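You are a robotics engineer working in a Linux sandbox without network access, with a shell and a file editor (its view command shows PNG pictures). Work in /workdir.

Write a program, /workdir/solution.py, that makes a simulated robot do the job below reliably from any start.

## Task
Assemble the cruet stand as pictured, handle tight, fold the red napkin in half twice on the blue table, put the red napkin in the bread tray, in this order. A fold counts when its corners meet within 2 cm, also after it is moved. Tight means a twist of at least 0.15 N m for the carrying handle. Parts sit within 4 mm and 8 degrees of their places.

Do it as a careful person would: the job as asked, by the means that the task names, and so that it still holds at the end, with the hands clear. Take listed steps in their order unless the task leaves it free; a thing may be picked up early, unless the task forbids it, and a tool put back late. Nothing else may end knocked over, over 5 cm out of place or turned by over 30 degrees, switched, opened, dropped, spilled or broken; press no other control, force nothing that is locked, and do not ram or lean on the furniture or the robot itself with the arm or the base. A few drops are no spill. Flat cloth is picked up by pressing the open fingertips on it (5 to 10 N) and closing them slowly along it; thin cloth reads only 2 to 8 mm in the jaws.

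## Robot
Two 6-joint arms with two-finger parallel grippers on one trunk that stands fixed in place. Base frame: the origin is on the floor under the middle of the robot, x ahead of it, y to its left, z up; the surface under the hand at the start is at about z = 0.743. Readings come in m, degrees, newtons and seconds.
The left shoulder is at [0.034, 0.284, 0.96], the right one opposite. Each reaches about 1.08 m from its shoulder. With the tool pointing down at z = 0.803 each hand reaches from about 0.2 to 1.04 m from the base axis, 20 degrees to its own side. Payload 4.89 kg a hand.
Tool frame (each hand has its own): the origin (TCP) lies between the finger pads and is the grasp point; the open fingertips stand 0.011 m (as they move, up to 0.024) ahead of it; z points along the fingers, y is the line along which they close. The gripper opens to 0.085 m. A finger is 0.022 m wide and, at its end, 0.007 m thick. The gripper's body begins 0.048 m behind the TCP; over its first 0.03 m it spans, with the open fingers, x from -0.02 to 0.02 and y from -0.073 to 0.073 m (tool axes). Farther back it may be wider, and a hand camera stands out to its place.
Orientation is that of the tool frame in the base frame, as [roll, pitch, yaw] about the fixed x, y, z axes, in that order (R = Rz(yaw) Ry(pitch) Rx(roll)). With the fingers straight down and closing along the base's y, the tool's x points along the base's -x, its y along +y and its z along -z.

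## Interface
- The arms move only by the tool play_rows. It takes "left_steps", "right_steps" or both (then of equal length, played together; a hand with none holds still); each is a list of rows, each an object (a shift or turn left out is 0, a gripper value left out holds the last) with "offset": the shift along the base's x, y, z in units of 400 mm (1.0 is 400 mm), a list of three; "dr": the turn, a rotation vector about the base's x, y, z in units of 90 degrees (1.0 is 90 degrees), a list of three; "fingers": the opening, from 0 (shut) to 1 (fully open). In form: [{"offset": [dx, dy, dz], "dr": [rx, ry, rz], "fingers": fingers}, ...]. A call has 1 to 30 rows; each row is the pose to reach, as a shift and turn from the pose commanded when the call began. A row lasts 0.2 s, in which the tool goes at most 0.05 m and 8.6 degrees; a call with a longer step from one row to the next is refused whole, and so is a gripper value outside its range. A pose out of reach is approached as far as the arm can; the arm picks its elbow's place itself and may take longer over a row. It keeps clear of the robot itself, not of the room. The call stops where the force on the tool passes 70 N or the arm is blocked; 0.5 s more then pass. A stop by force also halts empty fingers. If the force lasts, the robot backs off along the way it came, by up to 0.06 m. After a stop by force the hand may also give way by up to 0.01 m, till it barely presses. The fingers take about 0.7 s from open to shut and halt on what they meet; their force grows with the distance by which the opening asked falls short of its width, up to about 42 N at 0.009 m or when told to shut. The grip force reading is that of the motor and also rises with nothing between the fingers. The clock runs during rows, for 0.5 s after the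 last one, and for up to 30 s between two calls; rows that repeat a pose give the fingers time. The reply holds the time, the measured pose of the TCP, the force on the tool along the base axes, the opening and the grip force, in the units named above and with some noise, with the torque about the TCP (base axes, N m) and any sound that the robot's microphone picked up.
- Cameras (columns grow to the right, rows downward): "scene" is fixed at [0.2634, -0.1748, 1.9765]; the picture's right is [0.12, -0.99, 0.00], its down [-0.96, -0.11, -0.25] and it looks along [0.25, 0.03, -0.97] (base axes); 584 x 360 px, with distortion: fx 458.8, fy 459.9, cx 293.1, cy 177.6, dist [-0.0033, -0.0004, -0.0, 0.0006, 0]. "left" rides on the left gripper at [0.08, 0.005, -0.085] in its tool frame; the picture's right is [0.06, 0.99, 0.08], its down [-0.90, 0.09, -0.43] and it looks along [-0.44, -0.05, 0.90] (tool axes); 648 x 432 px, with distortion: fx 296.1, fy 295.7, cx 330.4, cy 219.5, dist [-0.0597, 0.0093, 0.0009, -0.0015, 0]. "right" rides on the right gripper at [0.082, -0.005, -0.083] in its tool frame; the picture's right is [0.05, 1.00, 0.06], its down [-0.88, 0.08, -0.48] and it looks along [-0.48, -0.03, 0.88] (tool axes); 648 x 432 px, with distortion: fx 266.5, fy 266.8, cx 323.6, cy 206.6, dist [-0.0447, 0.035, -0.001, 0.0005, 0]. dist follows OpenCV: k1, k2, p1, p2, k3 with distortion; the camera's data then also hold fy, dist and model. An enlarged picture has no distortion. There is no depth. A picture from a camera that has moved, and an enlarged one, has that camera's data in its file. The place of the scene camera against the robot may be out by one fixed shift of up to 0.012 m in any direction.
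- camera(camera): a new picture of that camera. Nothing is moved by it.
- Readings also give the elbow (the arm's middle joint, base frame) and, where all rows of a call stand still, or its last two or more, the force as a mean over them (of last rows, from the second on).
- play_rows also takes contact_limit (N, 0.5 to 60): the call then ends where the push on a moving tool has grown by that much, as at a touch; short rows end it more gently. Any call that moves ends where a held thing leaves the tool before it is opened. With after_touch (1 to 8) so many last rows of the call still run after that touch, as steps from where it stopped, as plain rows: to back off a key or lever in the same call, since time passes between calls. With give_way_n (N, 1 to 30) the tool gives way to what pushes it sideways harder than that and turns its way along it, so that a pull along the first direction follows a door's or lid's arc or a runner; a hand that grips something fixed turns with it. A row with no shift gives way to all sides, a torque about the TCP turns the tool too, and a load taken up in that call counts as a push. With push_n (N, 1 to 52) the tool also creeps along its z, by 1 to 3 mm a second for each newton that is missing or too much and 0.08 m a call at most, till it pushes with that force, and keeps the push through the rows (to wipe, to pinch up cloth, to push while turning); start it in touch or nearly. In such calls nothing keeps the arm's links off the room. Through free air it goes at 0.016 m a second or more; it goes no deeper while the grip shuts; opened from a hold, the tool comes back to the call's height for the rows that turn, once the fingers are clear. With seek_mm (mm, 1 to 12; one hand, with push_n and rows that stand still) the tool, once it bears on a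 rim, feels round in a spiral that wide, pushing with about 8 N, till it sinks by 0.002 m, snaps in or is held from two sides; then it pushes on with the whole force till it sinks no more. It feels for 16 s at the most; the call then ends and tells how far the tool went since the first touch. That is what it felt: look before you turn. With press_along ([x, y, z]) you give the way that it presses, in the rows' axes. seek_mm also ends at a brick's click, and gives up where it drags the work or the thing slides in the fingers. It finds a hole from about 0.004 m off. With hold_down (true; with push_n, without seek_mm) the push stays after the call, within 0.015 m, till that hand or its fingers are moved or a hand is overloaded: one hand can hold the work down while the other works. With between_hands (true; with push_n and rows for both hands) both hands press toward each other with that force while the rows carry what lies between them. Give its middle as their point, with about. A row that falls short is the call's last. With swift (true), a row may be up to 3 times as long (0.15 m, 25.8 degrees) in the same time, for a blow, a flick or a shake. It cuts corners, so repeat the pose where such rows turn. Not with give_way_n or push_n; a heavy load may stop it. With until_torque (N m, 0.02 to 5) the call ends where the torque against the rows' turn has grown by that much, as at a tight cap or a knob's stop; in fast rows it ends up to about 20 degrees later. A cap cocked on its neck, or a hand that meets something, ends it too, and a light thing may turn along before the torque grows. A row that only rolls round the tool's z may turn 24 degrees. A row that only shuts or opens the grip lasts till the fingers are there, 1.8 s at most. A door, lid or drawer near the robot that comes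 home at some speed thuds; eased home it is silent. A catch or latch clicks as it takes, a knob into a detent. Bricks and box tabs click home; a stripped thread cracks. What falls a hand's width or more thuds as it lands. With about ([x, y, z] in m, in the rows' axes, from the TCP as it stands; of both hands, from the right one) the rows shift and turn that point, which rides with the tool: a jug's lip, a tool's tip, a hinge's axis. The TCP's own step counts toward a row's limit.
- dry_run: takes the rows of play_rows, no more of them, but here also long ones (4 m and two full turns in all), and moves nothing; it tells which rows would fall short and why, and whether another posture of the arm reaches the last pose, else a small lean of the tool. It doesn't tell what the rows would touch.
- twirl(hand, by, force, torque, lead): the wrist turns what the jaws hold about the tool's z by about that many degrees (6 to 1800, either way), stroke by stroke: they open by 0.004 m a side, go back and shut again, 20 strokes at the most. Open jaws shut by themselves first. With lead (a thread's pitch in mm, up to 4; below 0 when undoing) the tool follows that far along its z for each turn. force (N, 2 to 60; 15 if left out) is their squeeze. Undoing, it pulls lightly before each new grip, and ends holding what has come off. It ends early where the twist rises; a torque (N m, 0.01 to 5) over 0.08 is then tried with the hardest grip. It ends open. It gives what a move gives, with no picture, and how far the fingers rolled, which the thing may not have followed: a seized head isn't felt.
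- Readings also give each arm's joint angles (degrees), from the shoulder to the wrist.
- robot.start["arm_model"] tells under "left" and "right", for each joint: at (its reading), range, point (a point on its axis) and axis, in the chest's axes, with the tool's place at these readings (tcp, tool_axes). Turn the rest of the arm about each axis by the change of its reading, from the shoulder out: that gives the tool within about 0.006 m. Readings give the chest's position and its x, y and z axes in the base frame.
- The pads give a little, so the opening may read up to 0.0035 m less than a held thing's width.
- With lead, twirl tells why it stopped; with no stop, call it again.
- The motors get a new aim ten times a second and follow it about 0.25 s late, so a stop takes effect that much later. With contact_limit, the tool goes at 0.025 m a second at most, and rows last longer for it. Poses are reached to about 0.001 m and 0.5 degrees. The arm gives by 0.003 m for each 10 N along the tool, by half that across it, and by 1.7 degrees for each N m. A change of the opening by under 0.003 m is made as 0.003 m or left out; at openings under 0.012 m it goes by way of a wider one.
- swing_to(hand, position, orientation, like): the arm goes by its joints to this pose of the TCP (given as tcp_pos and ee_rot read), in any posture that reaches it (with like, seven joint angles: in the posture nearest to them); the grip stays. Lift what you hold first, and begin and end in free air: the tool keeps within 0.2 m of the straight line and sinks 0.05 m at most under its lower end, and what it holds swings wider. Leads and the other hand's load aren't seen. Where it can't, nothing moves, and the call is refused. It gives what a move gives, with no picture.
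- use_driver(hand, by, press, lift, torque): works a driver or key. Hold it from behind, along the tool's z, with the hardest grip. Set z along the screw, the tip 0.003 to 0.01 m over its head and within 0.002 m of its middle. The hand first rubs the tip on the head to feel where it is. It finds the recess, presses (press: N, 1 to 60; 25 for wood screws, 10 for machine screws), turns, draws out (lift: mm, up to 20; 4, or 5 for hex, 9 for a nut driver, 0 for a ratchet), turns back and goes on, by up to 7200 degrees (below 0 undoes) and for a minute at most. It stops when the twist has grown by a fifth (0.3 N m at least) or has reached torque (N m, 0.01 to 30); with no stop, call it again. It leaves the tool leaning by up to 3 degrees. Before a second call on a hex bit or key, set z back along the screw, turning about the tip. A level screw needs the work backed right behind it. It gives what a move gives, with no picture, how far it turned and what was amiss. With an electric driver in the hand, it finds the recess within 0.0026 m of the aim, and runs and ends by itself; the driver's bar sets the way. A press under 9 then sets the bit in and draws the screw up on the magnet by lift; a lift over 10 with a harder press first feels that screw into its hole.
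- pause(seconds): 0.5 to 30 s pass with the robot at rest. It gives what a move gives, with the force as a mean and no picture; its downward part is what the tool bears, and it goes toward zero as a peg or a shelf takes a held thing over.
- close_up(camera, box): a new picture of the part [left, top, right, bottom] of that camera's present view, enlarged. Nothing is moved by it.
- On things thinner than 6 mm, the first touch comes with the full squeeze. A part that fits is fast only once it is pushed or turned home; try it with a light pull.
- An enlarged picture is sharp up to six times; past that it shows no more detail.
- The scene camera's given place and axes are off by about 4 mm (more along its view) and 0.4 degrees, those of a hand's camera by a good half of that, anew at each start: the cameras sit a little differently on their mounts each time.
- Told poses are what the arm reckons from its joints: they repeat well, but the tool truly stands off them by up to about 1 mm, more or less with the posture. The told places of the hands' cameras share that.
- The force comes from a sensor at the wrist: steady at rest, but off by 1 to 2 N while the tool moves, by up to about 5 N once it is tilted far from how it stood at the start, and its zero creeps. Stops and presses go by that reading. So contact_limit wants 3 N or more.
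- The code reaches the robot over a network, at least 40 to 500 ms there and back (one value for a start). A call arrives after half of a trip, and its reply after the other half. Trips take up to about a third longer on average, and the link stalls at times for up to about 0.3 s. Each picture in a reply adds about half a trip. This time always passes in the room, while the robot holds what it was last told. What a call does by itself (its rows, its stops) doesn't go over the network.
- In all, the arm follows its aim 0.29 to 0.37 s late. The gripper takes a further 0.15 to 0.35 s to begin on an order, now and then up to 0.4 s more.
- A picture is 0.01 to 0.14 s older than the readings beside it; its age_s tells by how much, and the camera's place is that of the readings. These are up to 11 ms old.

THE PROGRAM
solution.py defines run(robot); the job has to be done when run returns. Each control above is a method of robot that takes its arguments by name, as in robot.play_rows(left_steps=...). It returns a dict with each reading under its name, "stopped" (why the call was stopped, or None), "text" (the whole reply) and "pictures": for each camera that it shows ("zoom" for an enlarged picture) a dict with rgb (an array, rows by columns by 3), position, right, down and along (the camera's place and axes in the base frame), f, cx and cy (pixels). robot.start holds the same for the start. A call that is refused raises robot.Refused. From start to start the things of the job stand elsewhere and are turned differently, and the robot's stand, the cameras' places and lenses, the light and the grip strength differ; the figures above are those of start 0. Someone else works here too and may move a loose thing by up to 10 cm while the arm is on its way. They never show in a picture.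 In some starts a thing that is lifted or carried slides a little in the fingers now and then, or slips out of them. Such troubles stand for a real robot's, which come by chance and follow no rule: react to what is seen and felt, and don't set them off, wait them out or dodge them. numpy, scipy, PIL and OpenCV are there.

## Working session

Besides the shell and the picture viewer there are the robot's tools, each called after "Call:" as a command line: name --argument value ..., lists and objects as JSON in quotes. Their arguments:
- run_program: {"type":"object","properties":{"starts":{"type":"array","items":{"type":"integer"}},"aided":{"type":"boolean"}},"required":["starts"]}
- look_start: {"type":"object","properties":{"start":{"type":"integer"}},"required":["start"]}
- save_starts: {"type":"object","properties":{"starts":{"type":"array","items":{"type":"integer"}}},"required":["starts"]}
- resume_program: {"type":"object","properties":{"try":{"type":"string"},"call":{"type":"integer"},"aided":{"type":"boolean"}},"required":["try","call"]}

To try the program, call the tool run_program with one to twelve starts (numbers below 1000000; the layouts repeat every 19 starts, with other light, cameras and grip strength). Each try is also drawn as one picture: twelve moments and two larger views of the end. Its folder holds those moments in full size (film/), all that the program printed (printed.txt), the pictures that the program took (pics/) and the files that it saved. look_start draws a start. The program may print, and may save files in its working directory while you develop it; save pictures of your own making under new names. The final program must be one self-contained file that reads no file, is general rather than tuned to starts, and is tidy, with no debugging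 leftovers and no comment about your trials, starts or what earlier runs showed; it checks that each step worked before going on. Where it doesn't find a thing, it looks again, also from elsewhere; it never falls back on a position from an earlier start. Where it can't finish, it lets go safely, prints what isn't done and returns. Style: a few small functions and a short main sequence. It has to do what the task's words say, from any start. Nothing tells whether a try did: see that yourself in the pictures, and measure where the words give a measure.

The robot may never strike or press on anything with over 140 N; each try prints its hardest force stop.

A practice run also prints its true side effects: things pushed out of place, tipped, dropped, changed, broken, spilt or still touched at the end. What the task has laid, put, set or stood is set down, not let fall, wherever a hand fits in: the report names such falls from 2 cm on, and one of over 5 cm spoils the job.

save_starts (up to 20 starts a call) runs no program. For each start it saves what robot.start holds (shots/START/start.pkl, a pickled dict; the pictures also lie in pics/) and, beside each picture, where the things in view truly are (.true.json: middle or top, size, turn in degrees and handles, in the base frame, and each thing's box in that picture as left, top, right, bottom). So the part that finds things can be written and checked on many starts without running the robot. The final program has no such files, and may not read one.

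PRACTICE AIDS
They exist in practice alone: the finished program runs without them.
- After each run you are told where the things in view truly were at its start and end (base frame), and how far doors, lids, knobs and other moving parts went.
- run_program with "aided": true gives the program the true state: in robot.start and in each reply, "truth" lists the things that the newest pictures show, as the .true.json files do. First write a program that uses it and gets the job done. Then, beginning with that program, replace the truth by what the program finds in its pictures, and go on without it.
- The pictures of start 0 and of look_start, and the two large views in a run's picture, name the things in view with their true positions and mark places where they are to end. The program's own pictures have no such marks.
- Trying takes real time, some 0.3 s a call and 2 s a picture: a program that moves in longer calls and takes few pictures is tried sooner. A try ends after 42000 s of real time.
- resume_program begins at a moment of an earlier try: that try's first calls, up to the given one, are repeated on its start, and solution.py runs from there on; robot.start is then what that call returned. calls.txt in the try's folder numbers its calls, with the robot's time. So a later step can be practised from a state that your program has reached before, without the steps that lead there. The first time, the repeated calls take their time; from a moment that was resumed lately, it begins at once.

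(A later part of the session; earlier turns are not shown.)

View /workdir/v/a.jpg

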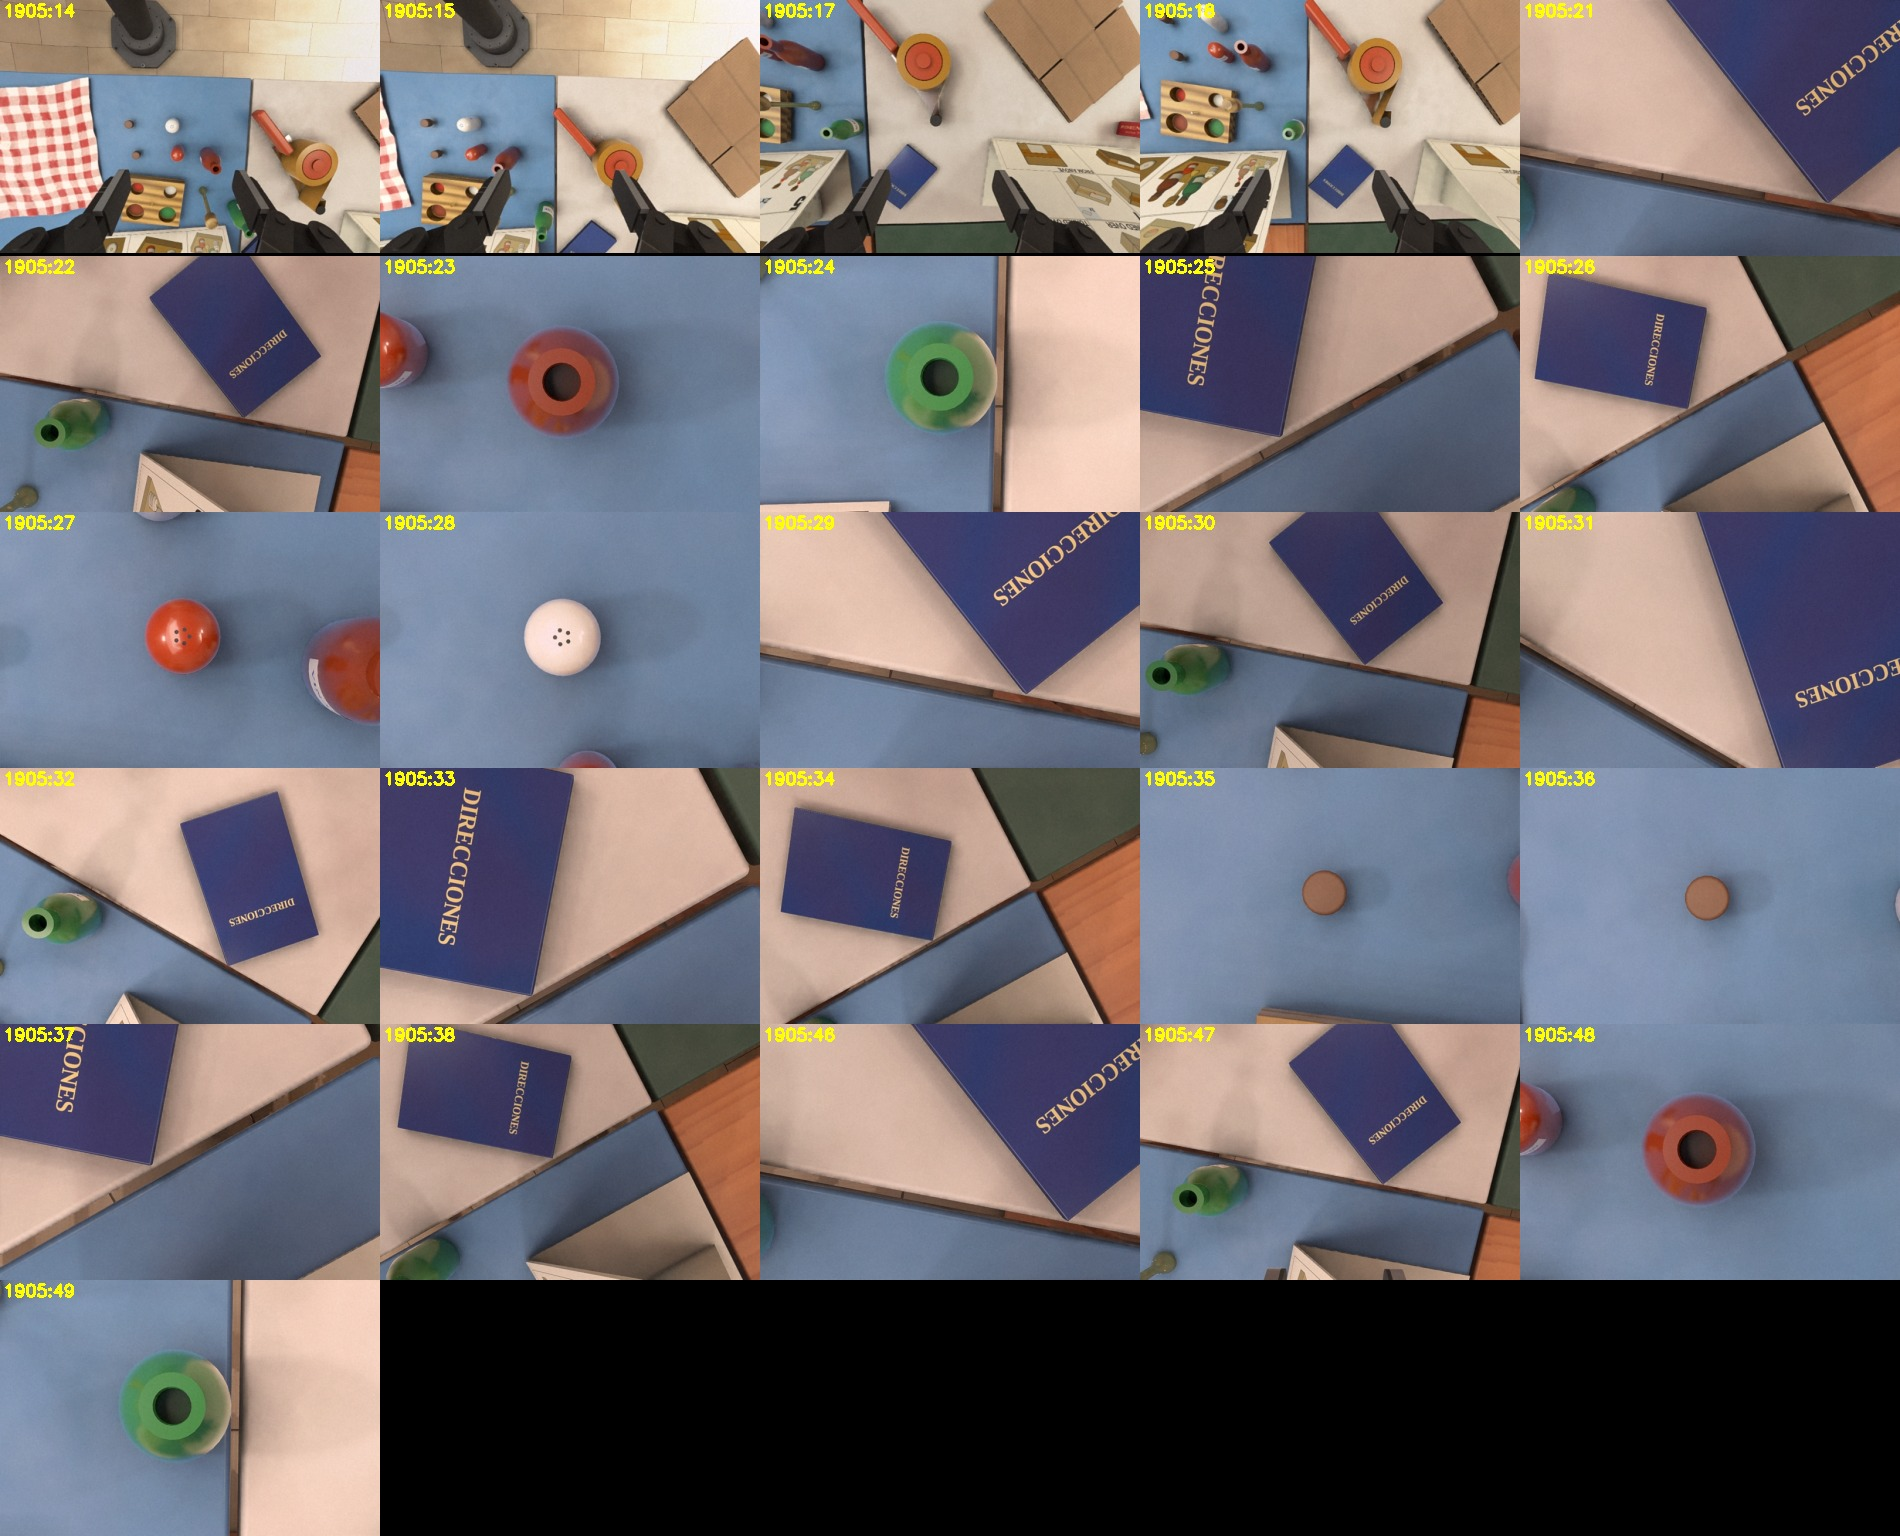

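```bash
cd /workdir; wc -l dev/s/*.py; cat dev/s/a_core.py dev/s/b_see.py dev/s/c_table.py
```

```text
  234 dev/s/a_core.py
  154 dev/s/b_see.py
  106 dev/s/c_table.py
  205 dev/s/d_kit.py
  284 dev/s/e_fit.py
  279 dev/s/f_cloth.py
   17 dev/s/x_cloth.py
   27 dev/s/x_collect.py
   27 dev/s/x_drop.py
   17 dev/s/x_dry.py
   15 dev/s/x_f2.py
    8 dev/s/x_lay.py
   23 dev/s/x_main.py
   13 dev/s/x_rel.py
   15 dev/s/x_res.py
   36 dev/s/x_var.py
    8 dev/s/y_state.py
   56 dev/s/z_spy.py
 1524 total
"""Assemble the cruet stand, fold the napkin twice and lay it in the bread tray."""
from collections import namedtuple
from contextlib import suppress
from itertools import product

import cv2
import numpy as np
from scipy import ndimage
from scipy.optimize import least_squares
from scipy.spatial.transform import Rotation

UP = np.array([0.0, 0.0, 1.0])
SIDE = {"left": 1, "right": -1}
SHOULDER = {hand: np.array([0.06, 0.42 * side, 0.96]) for hand, side in SIDE.items()}
OPEN = 0.085
Pose = namedtuple("Pose", "pos rot width", defaults=[None])


class Failed(Exception):
    """A step did not work."""


# ---------------------------------------------------------------- geometry

def turn(axis, degrees):
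    return Rotation.from_euler(axis, degrees, degrees=True).as_matrix()


def heading(vector):
    return np.degrees(np.arctan2(vector[1], vector[0]))


def towards(degrees):
    """Level unit vectors of these headings."""
    angle = np.radians(degrees)
    return np.stack([np.cos(angle), np.sin(angle), 0 * angle], -1)


def level(vector):
    return towards(heading(vector))


def span(vector):
    """Level length."""
    return np.linalg.norm(np.asarray(vector)[..., :2], axis=-1)


def wrap(degrees, period=360):
    return (degrees + period / 2) % period - period / 2


def at_height(point, z):
    return np.array([point[0], point[1], z])


def tool(yaw, lean=0.0):
    """Fingers down, the camera opposite to yaw, the wrist leaning to the camera's side."""
    return turn("z", yaw) @ turn("y", 180 - lean)


def tip_lead(width):
    """How far the fingertips stand ahead of the TCP."""
    return np.interp(width, [0, 0.02, 0.04, 0.06, 0.075, OPEN],
                     [0.024, 0.0238, 0.0222, 0.0187, 0.0148, 0.011])


def tips_at(point, rot, width=None):
    return Pose(point - tip_lead(width or 0) * rot[:, 2], rot, width)


def posture(hand, pose):
    """The last joint's angle at a pose, and how much more the arm could stretch."""
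    wrist = pose.pos - 0.243 * pose.rot[:, 2] - SHOULDER[hand]
    swing = np.degrees(np.arcsin(min(1, 0.133 / span(wrist))))
    across = towards(heading(wrist) + SIDE[hand] * swing + 90)
    link = np.cross(pose.rot[:, 2], across)
    arm = wrist - (wrist @ across) * across - 0.1 * link / np.linalg.norm(link)
    return wrap(90 - heading(across @ pose.rot)), 0.815 - np.linalg.norm(arm)


def within_reach(hand, pose, margin=0.004):
    angle, slack = posture(hand, pose)
    return abs(angle) < 168 and slack > margin


def drawn_in(hand, pose):
    """A pose on the way, drawn toward the shoulder if it lies beyond the arm's reach."""
    lack = max(0.002 - posture(hand, pose)[1], 0)
    return pose._replace(pos=pose.pos + 1.1 * lack * level(SHOULDER[hand] - pose.pos))


def blend(hand, start, end):
    """Poses between two, rolling the way that the wrist allows, and the angle turned."""
    axis = np.cross(start.rot[:, 2], end.rot[:, 2])
    tilt = np.arctan2(np.linalg.norm(axis), start.rot[:, 2] @ end.rot[:, 2])
    axis *= tilt / max(np.linalg.norm(axis), 1e-9)

    def tilted(share):
        return Rotation.from_rotvec(share * axis).as_matrix() @ start.rot

    joint = posture(hand, end)[0] - posture(hand, start)[0]
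    roll = joint + wrap(heading(end.rot[:, 0] @ tilted(1)) - joint)

    def between(share):
        return drawn_in(hand, Pose(start.pos + share * (end.pos - start.pos),
                                   tilted(share) @ turn("z", share * roll), end.width))

    return between, np.hypot(np.degrees(tilt), roll)


# ---------------------------------------------------------------- robot

class View:
    """A hand camera's picture, with a correction for how the camera sits on the hand."""

    def __init__(self, picture, rot, mount):
        self.picture, self.rot = picture, rot
        self.eye = picture["position"] + rot @ mount[:3]
        axes = np.array([picture[name] for name in ("right", "down", "along")])
        self.axes = Rotation.from_rotvec(rot @ mount[3:]).apply(axes)

    def pixels(self, points):
        lens = self.picture
        x, y, depth = np.moveaxis((points - self.eye) @ self.axes.T, -1, 0)
        x, y = np.clip([x, y] / np.maximum(depth, 1e-3), -2, 2)
        k1, k2, p1, p2, k3 = lens.get("dist", np.zeros(5))
        r = x * x + y * y
        gain = 1 + r * (k1 + r * (k2 + r * k3)) + 2 * p1 * y + 2 * p2 * x
        return (lens["cx"] + lens["f"] * (x * gain + p2 * r),
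                lens["cy"] + lens.get("fy", lens["f"]) * (y * gain + p1 * r))

    def colours(self, points):
        """Colours seen at a 2-D array of points; NaN outside the picture."""
        columns, rows = np.float32(self.pixels(points))
        return cv2.remap(np.float32(self.picture["rgb"]), columns, rows, cv2.INTER_LINEAR,
                         borderValue=(np.nan,) * 3)


class Rig:
    """The robot with its latest readings."""

    def __init__(self, robot):
        self.robot = robot
        self.state, self.heard, self.attempt = dict(robot.start), "", 0
        self.mount = {hand: np.zeros(6) for hand in SIDE}
        self.first = {hand: (self.look(hand), self.pose(hand)) for hand in SIDE}

    def call(self, name, **arguments):
        reply = getattr(self.robot, name)(**arguments)
        self.state.update(reply)
        self.heard += str(reply.get("heard", ""))
        return reply

    def pose(self, hand):
        return Pose(np.array(self.state[hand + "_tcp_pos"]),
                    turn("xyz", self.state[hand + "_ee_rot"]))

    def tips(self, hand):
        """Where the fingertips are when they are shut."""
        pose = self.pose(hand)
        return pose.pos + tip_lead(0) * pose.rot[:, 2]

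    def width(self, hand):
        return self.state[hand + "_gripper_width"]

    def eye(self, hand):
        """The camera's place in the tool frame."""
        view, pose = self.first[hand]
        return (view.eye - pose.pos) @ pose.rot

    def look(self, hand, point=None, radius=None):
        """A picture from a hand, enlarged round a point if one is given."""
        if point is None:
            picture = self.call("camera", camera=hand)["pictures"][hand]
        else:
            (view, then), now = self.first[hand], self.pose(hand)
            point = then.pos + then.rot @ now.rot.T @ (point - now.pos)
            columns, rows = view.pixels(point + radius * np.r_[view.axes, -view.axes])
            height, width = view.picture["rgb"].shape[:2]
            box = np.clip([columns.min(), rows.min(), columns.max(), rows.max()],
                          0, [width, height] * 2).astype(int)
            picture = self.call("close_up", camera=hand, box=box.tolist())["pictures"]["zoom"]
        return View(picture, self.pose(hand).rot, self.mount[hand])

    def row(self, hand, pose):
        now = self.pose(hand)
        row = {"offset": ((pose.pos - now.pos) / 0.4).tolist(),
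               "dr": (Rotation.from_matrix(pose.rot @ now.rot.T).as_rotvec() * 2 / np.pi).tolist()}
        if pose.width is not None:
            row["fingers"] = float(np.clip(pose.width / OPEN, 0, 1))
        return row

    def move(self, paths, step=0.04, **options):
        """Lead the hands together through their lists of poses; tells whether they arrived."""
        rows = [{hand: self.pose(hand) for hand in paths}]
        for goals in zip(*paths.values()):
            legs, count = {}, 1
            for hand, goal in zip(paths, goals):
                legs[hand], angle = blend(hand, rows[-1][hand], goal)
                length = np.linalg.norm(goal.pos - rows[-1][hand].pos)
                count = max(count, int(np.ceil(max(length / step, angle / 7.2))))
            rows += [{hand: legs[hand]((i + 1) / count) for hand in paths} for i in range(count)]
        return all(self.play(rows[i:i + 30], options) for i in range(1, len(rows), 30))

    def play(self, rows, options, tolerance=0.004):
        """Play rows of poses, and the last one once more if the hands end beside it."""
        steps = {hand + "_steps": [self.row(hand, row[hand]) for row in rows] for hand in rows[0]}
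        if self.call("play_rows", **steps, **options)["stopped"]:
            return False
        misses = [self.row(hand, goal) for hand, goal in rows[-1].items()]
        miss = max(np.linalg.norm([m["offset"], m["dr"]], axis=1) @ [0.4, 0.2] for m in misses)
        if tolerance < 0.008 and tolerance < miss < 0.018:
            return self.play(rows[-1:], options, 0.008)
        return miss < tolerance

    def go(self, hand, *poses, **options):
        return self.move({hand: poses}, **options)

    def shift(self, hand, offset, **options):
        now = self.pose(hand)
        return self.go(hand, Pose(now.pos + offset, now.rot), **options)

    def grip(self, hands, *widths, **options):
        rows = [{"fingers": float(np.clip(width / OPEN, 0, 1))} for width in widths]
        return self.call("play_rows", **{hand + "_steps": rows for hand in hands}, **options)


def camera_over(rig, hand, eye, yaw, lean):
    """The pose that puts a hand's camera at a place, turned round if the reach asks for it."""
    rots = [tool(yaw + more, lean) for more in sorted(range(-180, 180, 20), key=abs)]
    for pose in (Pose(eye - rot @ rig.eye(hand), rot) for rot in rots):
        if within_reach(hand, pose, 0.015):
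            return pose
    raise Failed("a view is out of reach")


# ---------------------------------------------------------------- seeing

CELL = 0.002


class Box(namedtuple("Box", "centre yaw size")):
    """A level rectangle; its size is given along its yaw and across it."""

    def point(self, ahead, left, up=0.0):
        local = np.stack(np.broadcast_arrays(ahead, left, up), -1)
        return self.centre + local @ turn("z", self.yaw).T

    def local(self, points):
        return (points - self.centre) @ turn("z", self.yaw)

    def outside(self, points):
        """How far points lie outside; below zero within."""
        return np.max(abs(self.local(points)[..., :2]) - np.array(self.size) / 2, -1)

    def grid(self, cell=CELL):
        ahead, left = (np.arange(-side / 2, side / 2 + cell / 2, cell) for side in self.size)
        return self.point(ahead[:, None], left)


def log_colour(view, points):
    return np.log(view.colours(points) + 10)


def cover(view, points):
    """From 0 where a view shows the blue table to 1 where it shows anything else."""
    small = cv2.resize(view.picture["rgb"], (108, 72), interpolation=cv2.INTER_AREA)
    lit = np.log(small[small[..., 2] > 45] + 10.0)
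    blueness = 2 * lit[:, 2] - lit[:, 0] - lit[:, 1]
    change = log_colour(view, points) - np.median(lit[blueness >= np.quantile(blueness, 0.9)], 0)
    unlike = np.maximum(change[..., :2].max(-1) - change[..., 2], -0.5 - change[..., 2])
    return np.clip(np.nan_to_num(unlike, nan=1) / 0.3 - 0.5, 0, 1)


def looks(view, points):
    """Colours, with the most weight on whether they are the table's."""
    return np.dstack([cover(view, points), 0.12 * np.sqrt(view.colours(points))])


def cover_all(views, points):
    """Where none of the views shows the table."""
    return np.min([ndimage.uniform_filter(cover(view, points), 2) for view in views], 0) > 0.2


def scan(signal, view, points, normals, reach):
    """Offsets along the normals to a colour's sharpest change or a value's steepest fall."""
    steps = np.linspace(-reach, reach, 61)
    values = signal(view, points[:, None] + steps[:, None] * normals[:, None])
    slope = 5 * np.nan_to_num(ndimage.gaussian_filter1d(values, 2, axis=1, order=1))
    strength = np.linalg.norm(slope, axis=-1) if slope.ndim == 3 else -slope
    return steps[strength.argmax(1)], strength.max(1)


def robust_solve(matrix, values, noise):
    """A linear fit that ignores outliers, and the share of values that agree with it."""
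    fit = least_squares(lambda x: matrix @ x - values, np.zeros(matrix.shape[1]),
                        loss="soft_l1", f_scale=noise)
    fit = least_squares(lambda x: matrix @ x - values, fit.x, loss="arctan", f_scale=noise)
    return fit.x, abs(fit.fun) < 2 * noise


def fit_box(view, box, reach, noise):
    """Fit a box to an outline on the blue table; gives the share of the outline found too."""
    for _ in range(2):
        normal = towards(np.repeat([0, 90, 180, 270], 30))
        along = np.tile(np.linspace(-0.42, 0.42, 30), 4) * (abs(normal[:, 1::-1]) @ box.size)
        local = normal * [*box.size, 0] / 2 + along[:, None] * np.cross(UP, normal)
        offset, strength = scan(cover, view, box.point(*local.T),
                                normal @ turn("z", box.yaw).T, reach)
        matrix = np.c_[normal[:, :2], -along, abs(normal[:, :2]) @ box.size / 2]
        seen = strength > 0.3
        x, agrees = robust_solve(matrix * seen[:, None], offset * seen, noise)
        box = Box(box.point(*x[:2]), box.yaw + np.degrees(x[2]), (1 + x[3]) * np.array(box.size))
        reach = max(reach / 2, 6 * noise)
    return box, np.mean(agrees & seen)


def find_box(covered, allowed, grid, sizes, yaws):
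    """The box of one of these sizes that is best filled and has the table all round it."""
    best, side = (-np.inf, None), 2 * CELL * (0.85 * np.max(sizes) // CELL)
    offsets = Box(np.zeros(3), heading(grid[1, 0] - grid[0, 0]), (side, side)).grid()
    for size, yaw in product(sizes, yaws):
        outside = Box(np.zeros(3), yaw, size).outside(offsets)
        within, border = outside < -0.003, abs(outside - 0.011) < 0.008
        weights = 2 * within / within.sum() - border / border.sum()
        score = cv2.filter2D(np.float32(covered), -1, weights) - 9 * ~allowed
        if score.max() > best[0]:
            best = score.max(), Box(grid.reshape(-1, 3)[score.argmax()], yaw, np.array(size))
    return best[1]


def ring(centre, radius, count=24):
    return centre + radius * towards(np.arange(count) * 360 / count)


def fit_outline(view, centre, outline, reach, gap, yaws=(0,)):
    """Find a level outline near a point; gives its place, its yaw and the share that shows."""
    normals = np.cross(np.roll(outline, -1, 0) - np.roll(outline, 1, 0), UP)
    normals /= span(normals)[:, None]
    places = Box(centre, 0, [2 * reach] * 2).grid(0.8 * gap).reshape(-1, 1, 3)

    def contrast(yaw):
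        inner, outer = (looks(view, places + (outline + side * normals) @ turn("z", yaw).T)
                        for side in (-gap, gap))
        return np.minimum(np.nan_to_num(np.linalg.norm(inner - outer, axis=-1)), 280 * gap).mean(1)

    scores = np.array([contrast(yaw) for yaw in yaws])
    centre, yaw = places[scores.max(0).argmax(), 0], yaws[scores.max(1).argmax()]
    matrix = np.c_[normals + UP, np.cross(outline, normals)[:, 2].round(6)]
    for _ in range(2):
        rot = turn("z", yaw)
        offset, strength = scan(looks, view, centre + outline @ rot.T, normals @ rot.T, 2.2 * gap)
        x, agrees = robust_solve(matrix, offset, gap / 3)
        centre, yaw = centre + rot @ at_height(x, 0), yaw + np.degrees(x[3])
    return centre, yaw, np.mean(agrees & (strength > 0.04)) * (abs(x[2]) < 1.2 * gap)


def fit_circle(view, centre, radius, reach):
    return fit_outline(view, centre, ring(0, radius, 48), reach, 0.0009)[::2]


def on_plane(view, pixels, z):
    """Where the rays of these pixels meet a height."""
    lens = view.picture
    matrix = [[lens["f"], 0, lens["cx"]], [0, lens.get("fy", lens["f"]), lens["cy"]], [0, 0, 1]]
    flat = cv2.undistortPoints(pixels[:, None], np.array(matrix), np.array(lens["dist"]))[:, 0]
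    rays = np.c_[flat, np.ones(len(flat))] @ view.axes
    return view.eye + rays * (z - view.eye[2]) / rays[:, 2:]


def fit_mount(views, napkin):
    """The camera correction with which all views put the napkin's checks at the same places."""
    cell, patch = 0.001, napkin._replace(size=(0.28, 0.28))
    maps = [np.nan_to_num(log_colour(view, patch.grid(cell))[..., 1], nan=3) for view in views]
    maps = [np.uint8(128 + 120 * np.tanh(3 * (m - ndimage.gaussian_filter(m, 14)))) for m in maps]
    marks = cv2.goodFeaturesToTrack(maps[0], 120, 0.2, 15, blockSize=9)
    pixels = []
    for view, image in zip(views, maps):
        moved = cv2.calcOpticalFlowPyrLK(maps[0], image, marks, None, maxLevel=1)[0][:, 0]
        pixels.append(np.stack(view.pixels(patch.point(*(moved.T[::-1] * cell - 0.14))), -1))

    def scatter(mount):
        points = np.array([on_plane(View(view.picture, view.rot, mount), seen, patch.centre[2])
                           for view, seen in zip(views, pixels)])
        return np.r_[(points[1:] - points[0])[..., :2].ravel(), 0.03 * mount]

    mount = least_squares(scatter, np.zeros(6), loss="soft_l1", f_scale=0.0005).x
    return least_squares(scatter, mount, loss="cauchy", f_scale=0.0003).x


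# ---------------------------------------------------------------- the table

NAPKIN = 0.323
ROUGH_HEIGHT = 0.743


def require(done, complaint):
    if not done:
        raise Failed(complaint)


def rise(rig, hand, z):
    climb = z - rig.pose(hand).pos[2]
    if climb > 0.005:
        rig.shift(hand, climb * UP)


def park(rig, hand):
    rise(rig, hand, ROUGH_HEIGHT + 0.22)
    rig.go(hand, Pose(np.array([0.48, 0.45 * SIDE[hand], ROUGH_HEIGHT + 0.33]), tool(0)))


def let_go(rig):
    """Set down what a hand still holds, and lift the hands clear."""
    for hand in SIDE:
        if rig.state[hand + "_finger_force"] > 3 and 0.0008 < rig.width(hand) < 0.07:
            height = rig.tips(hand)[2] - ROUGH_HEIGHT
            rig.shift(hand, -(height + 0.01) * UP, contact_limit=4, step=0.01)
            rig.grip([hand], rig.width(hand) + 0.016)
    for hand in SIDE:
        rise(rig, hand, ROUGH_HEIGHT + 0.22)


def persist(rig, attempts, step, *arguments):
    """Try a step till it works, letting go after each failure."""
    for rig.attempt in range(attempts):
        try:
            return step(*arguments)
        except (Failed, rig.robot.Refused, ValueError, cv2.error) as trouble:
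            let_go(rig)
            require(rig.attempt < attempts - 1, str(trouble))
            print("Trying again:", trouble)


def look_down(rig, hand, point, height, radius=None, yaw=0.0, lean=-15.0):
    """A picture with the hand's camera right over a point."""
    pose = camera_over(rig, hand, point + height * UP, yaw, lean)
    rise(rig, hand, min(pose.pos[2], ROUGH_HEIGHT + 0.21))
    rig.go(hand, pose)
    require(np.linalg.norm(rig.pose(hand).pos - pose.pos) < 0.03, "a view cannot be reached")
    return rig.look(hand, point, radius) if radius else rig.look(hand)


def table_outline(covered, grid):
    """The rectangle round the largest blue area, its yaw pointing away from the robot."""
    blue = ndimage.binary_opening(~covered, iterations=2)
    labels, _ = ndimage.label(ndimage.binary_dilation(blue, iterations=8))
    points = grid[blue & (labels == np.bincount(labels[blue], minlength=1).argmax())]
    require(len(points) * CELL ** 2 > 0.1, "the blue table is not in view")
    centre, size, angle = cv2.minAreaRect(np.float32(points[:, :2]))
    return Box(at_height(centre, grid[0, 0, 2]), wrap(angle, 90), np.sort(size))


def feel_height(rig, hand, point):
    """The height of the surface at a point, by a light touch."""
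    rot = tool(0)
    require(rig.go(hand, tips_at(point + 0.22 * UP, rot, 0), tips_at(point + 0.03 * UP, rot, 0)),
            "the way down to the table is blocked")
    rig.call("play_rows", **{hand + "_steps": [{}] * 20}, push_n=5)
    z = rig.tips(hand)[2]
    rig.go(hand, tips_at(point + 0.03 * UP, rot), tips_at(point + 0.2 * UP, rot, OPEN))
    return z


def calibrate(rig, hand, napkin):
    """Learn how a hand's camera sits from four views of the napkin."""
    stations = (0, 0.36, -20), (-120, 0.28, 0), (0, 0.28, 0), (120, 0.28, 0)
    views = [look_down(rig, hand, napkin.centre - 0.05 * towards(yaw), height, yaw=yaw, lean=lean)
             for yaw, height, lean in stations]
    mount = fit_mount(views, napkin)
    if np.linalg.norm(mount[:3]) < 0.015 and np.linalg.norm(mount[3:]) < 0.03:
        rig.mount[hand] = mount


def find_table(rig):
    """The table's top and the napkin on it; calibrates both hand cameras."""
    views = [view for view, _ in rig.first.values()]
    for x, y in np.array([(0.6, 0.24), (0.68, 0.3)]) + 0.05 * rig.attempt:
        eyes = {hand: np.array([x, y * side, ROUGH_HEIGHT + 0.45]) for hand, side in SIDE.items()}
        rig.move({hand: [camera_over(rig, hand, eyes[hand], 0, -18)._replace(width=OPEN)]
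                  for hand in SIDE})
        views += [rig.look(hand) for hand in SIDE]
    grid = Box(np.array([0.72, 0, ROUGH_HEIGHT]), 0, (1.0, 1.7)).grid()
    covered = cover_all(views, grid)
    table = table_outline(covered, grid)
    napkin = find_box(covered, table.outside(grid) < -0.1, grid, [[NAPKIN] * 2], range(-44, 45, 4))
    park(rig, "left")
    z = feel_height(rig, "right", napkin.centre)
    napkin = napkin._replace(centre=at_height(napkin.centre, z + 0.001))
    calibrate(rig, "right", napkin)
    park(rig, "right")
    calibrate(rig, "left", napkin)
    table = table._replace(centre=at_height(table.centre, z - 0.001), size=table.size + 0.1)
    return table_outline(cover_all(views, table.grid()), table.grid()), napkin
```

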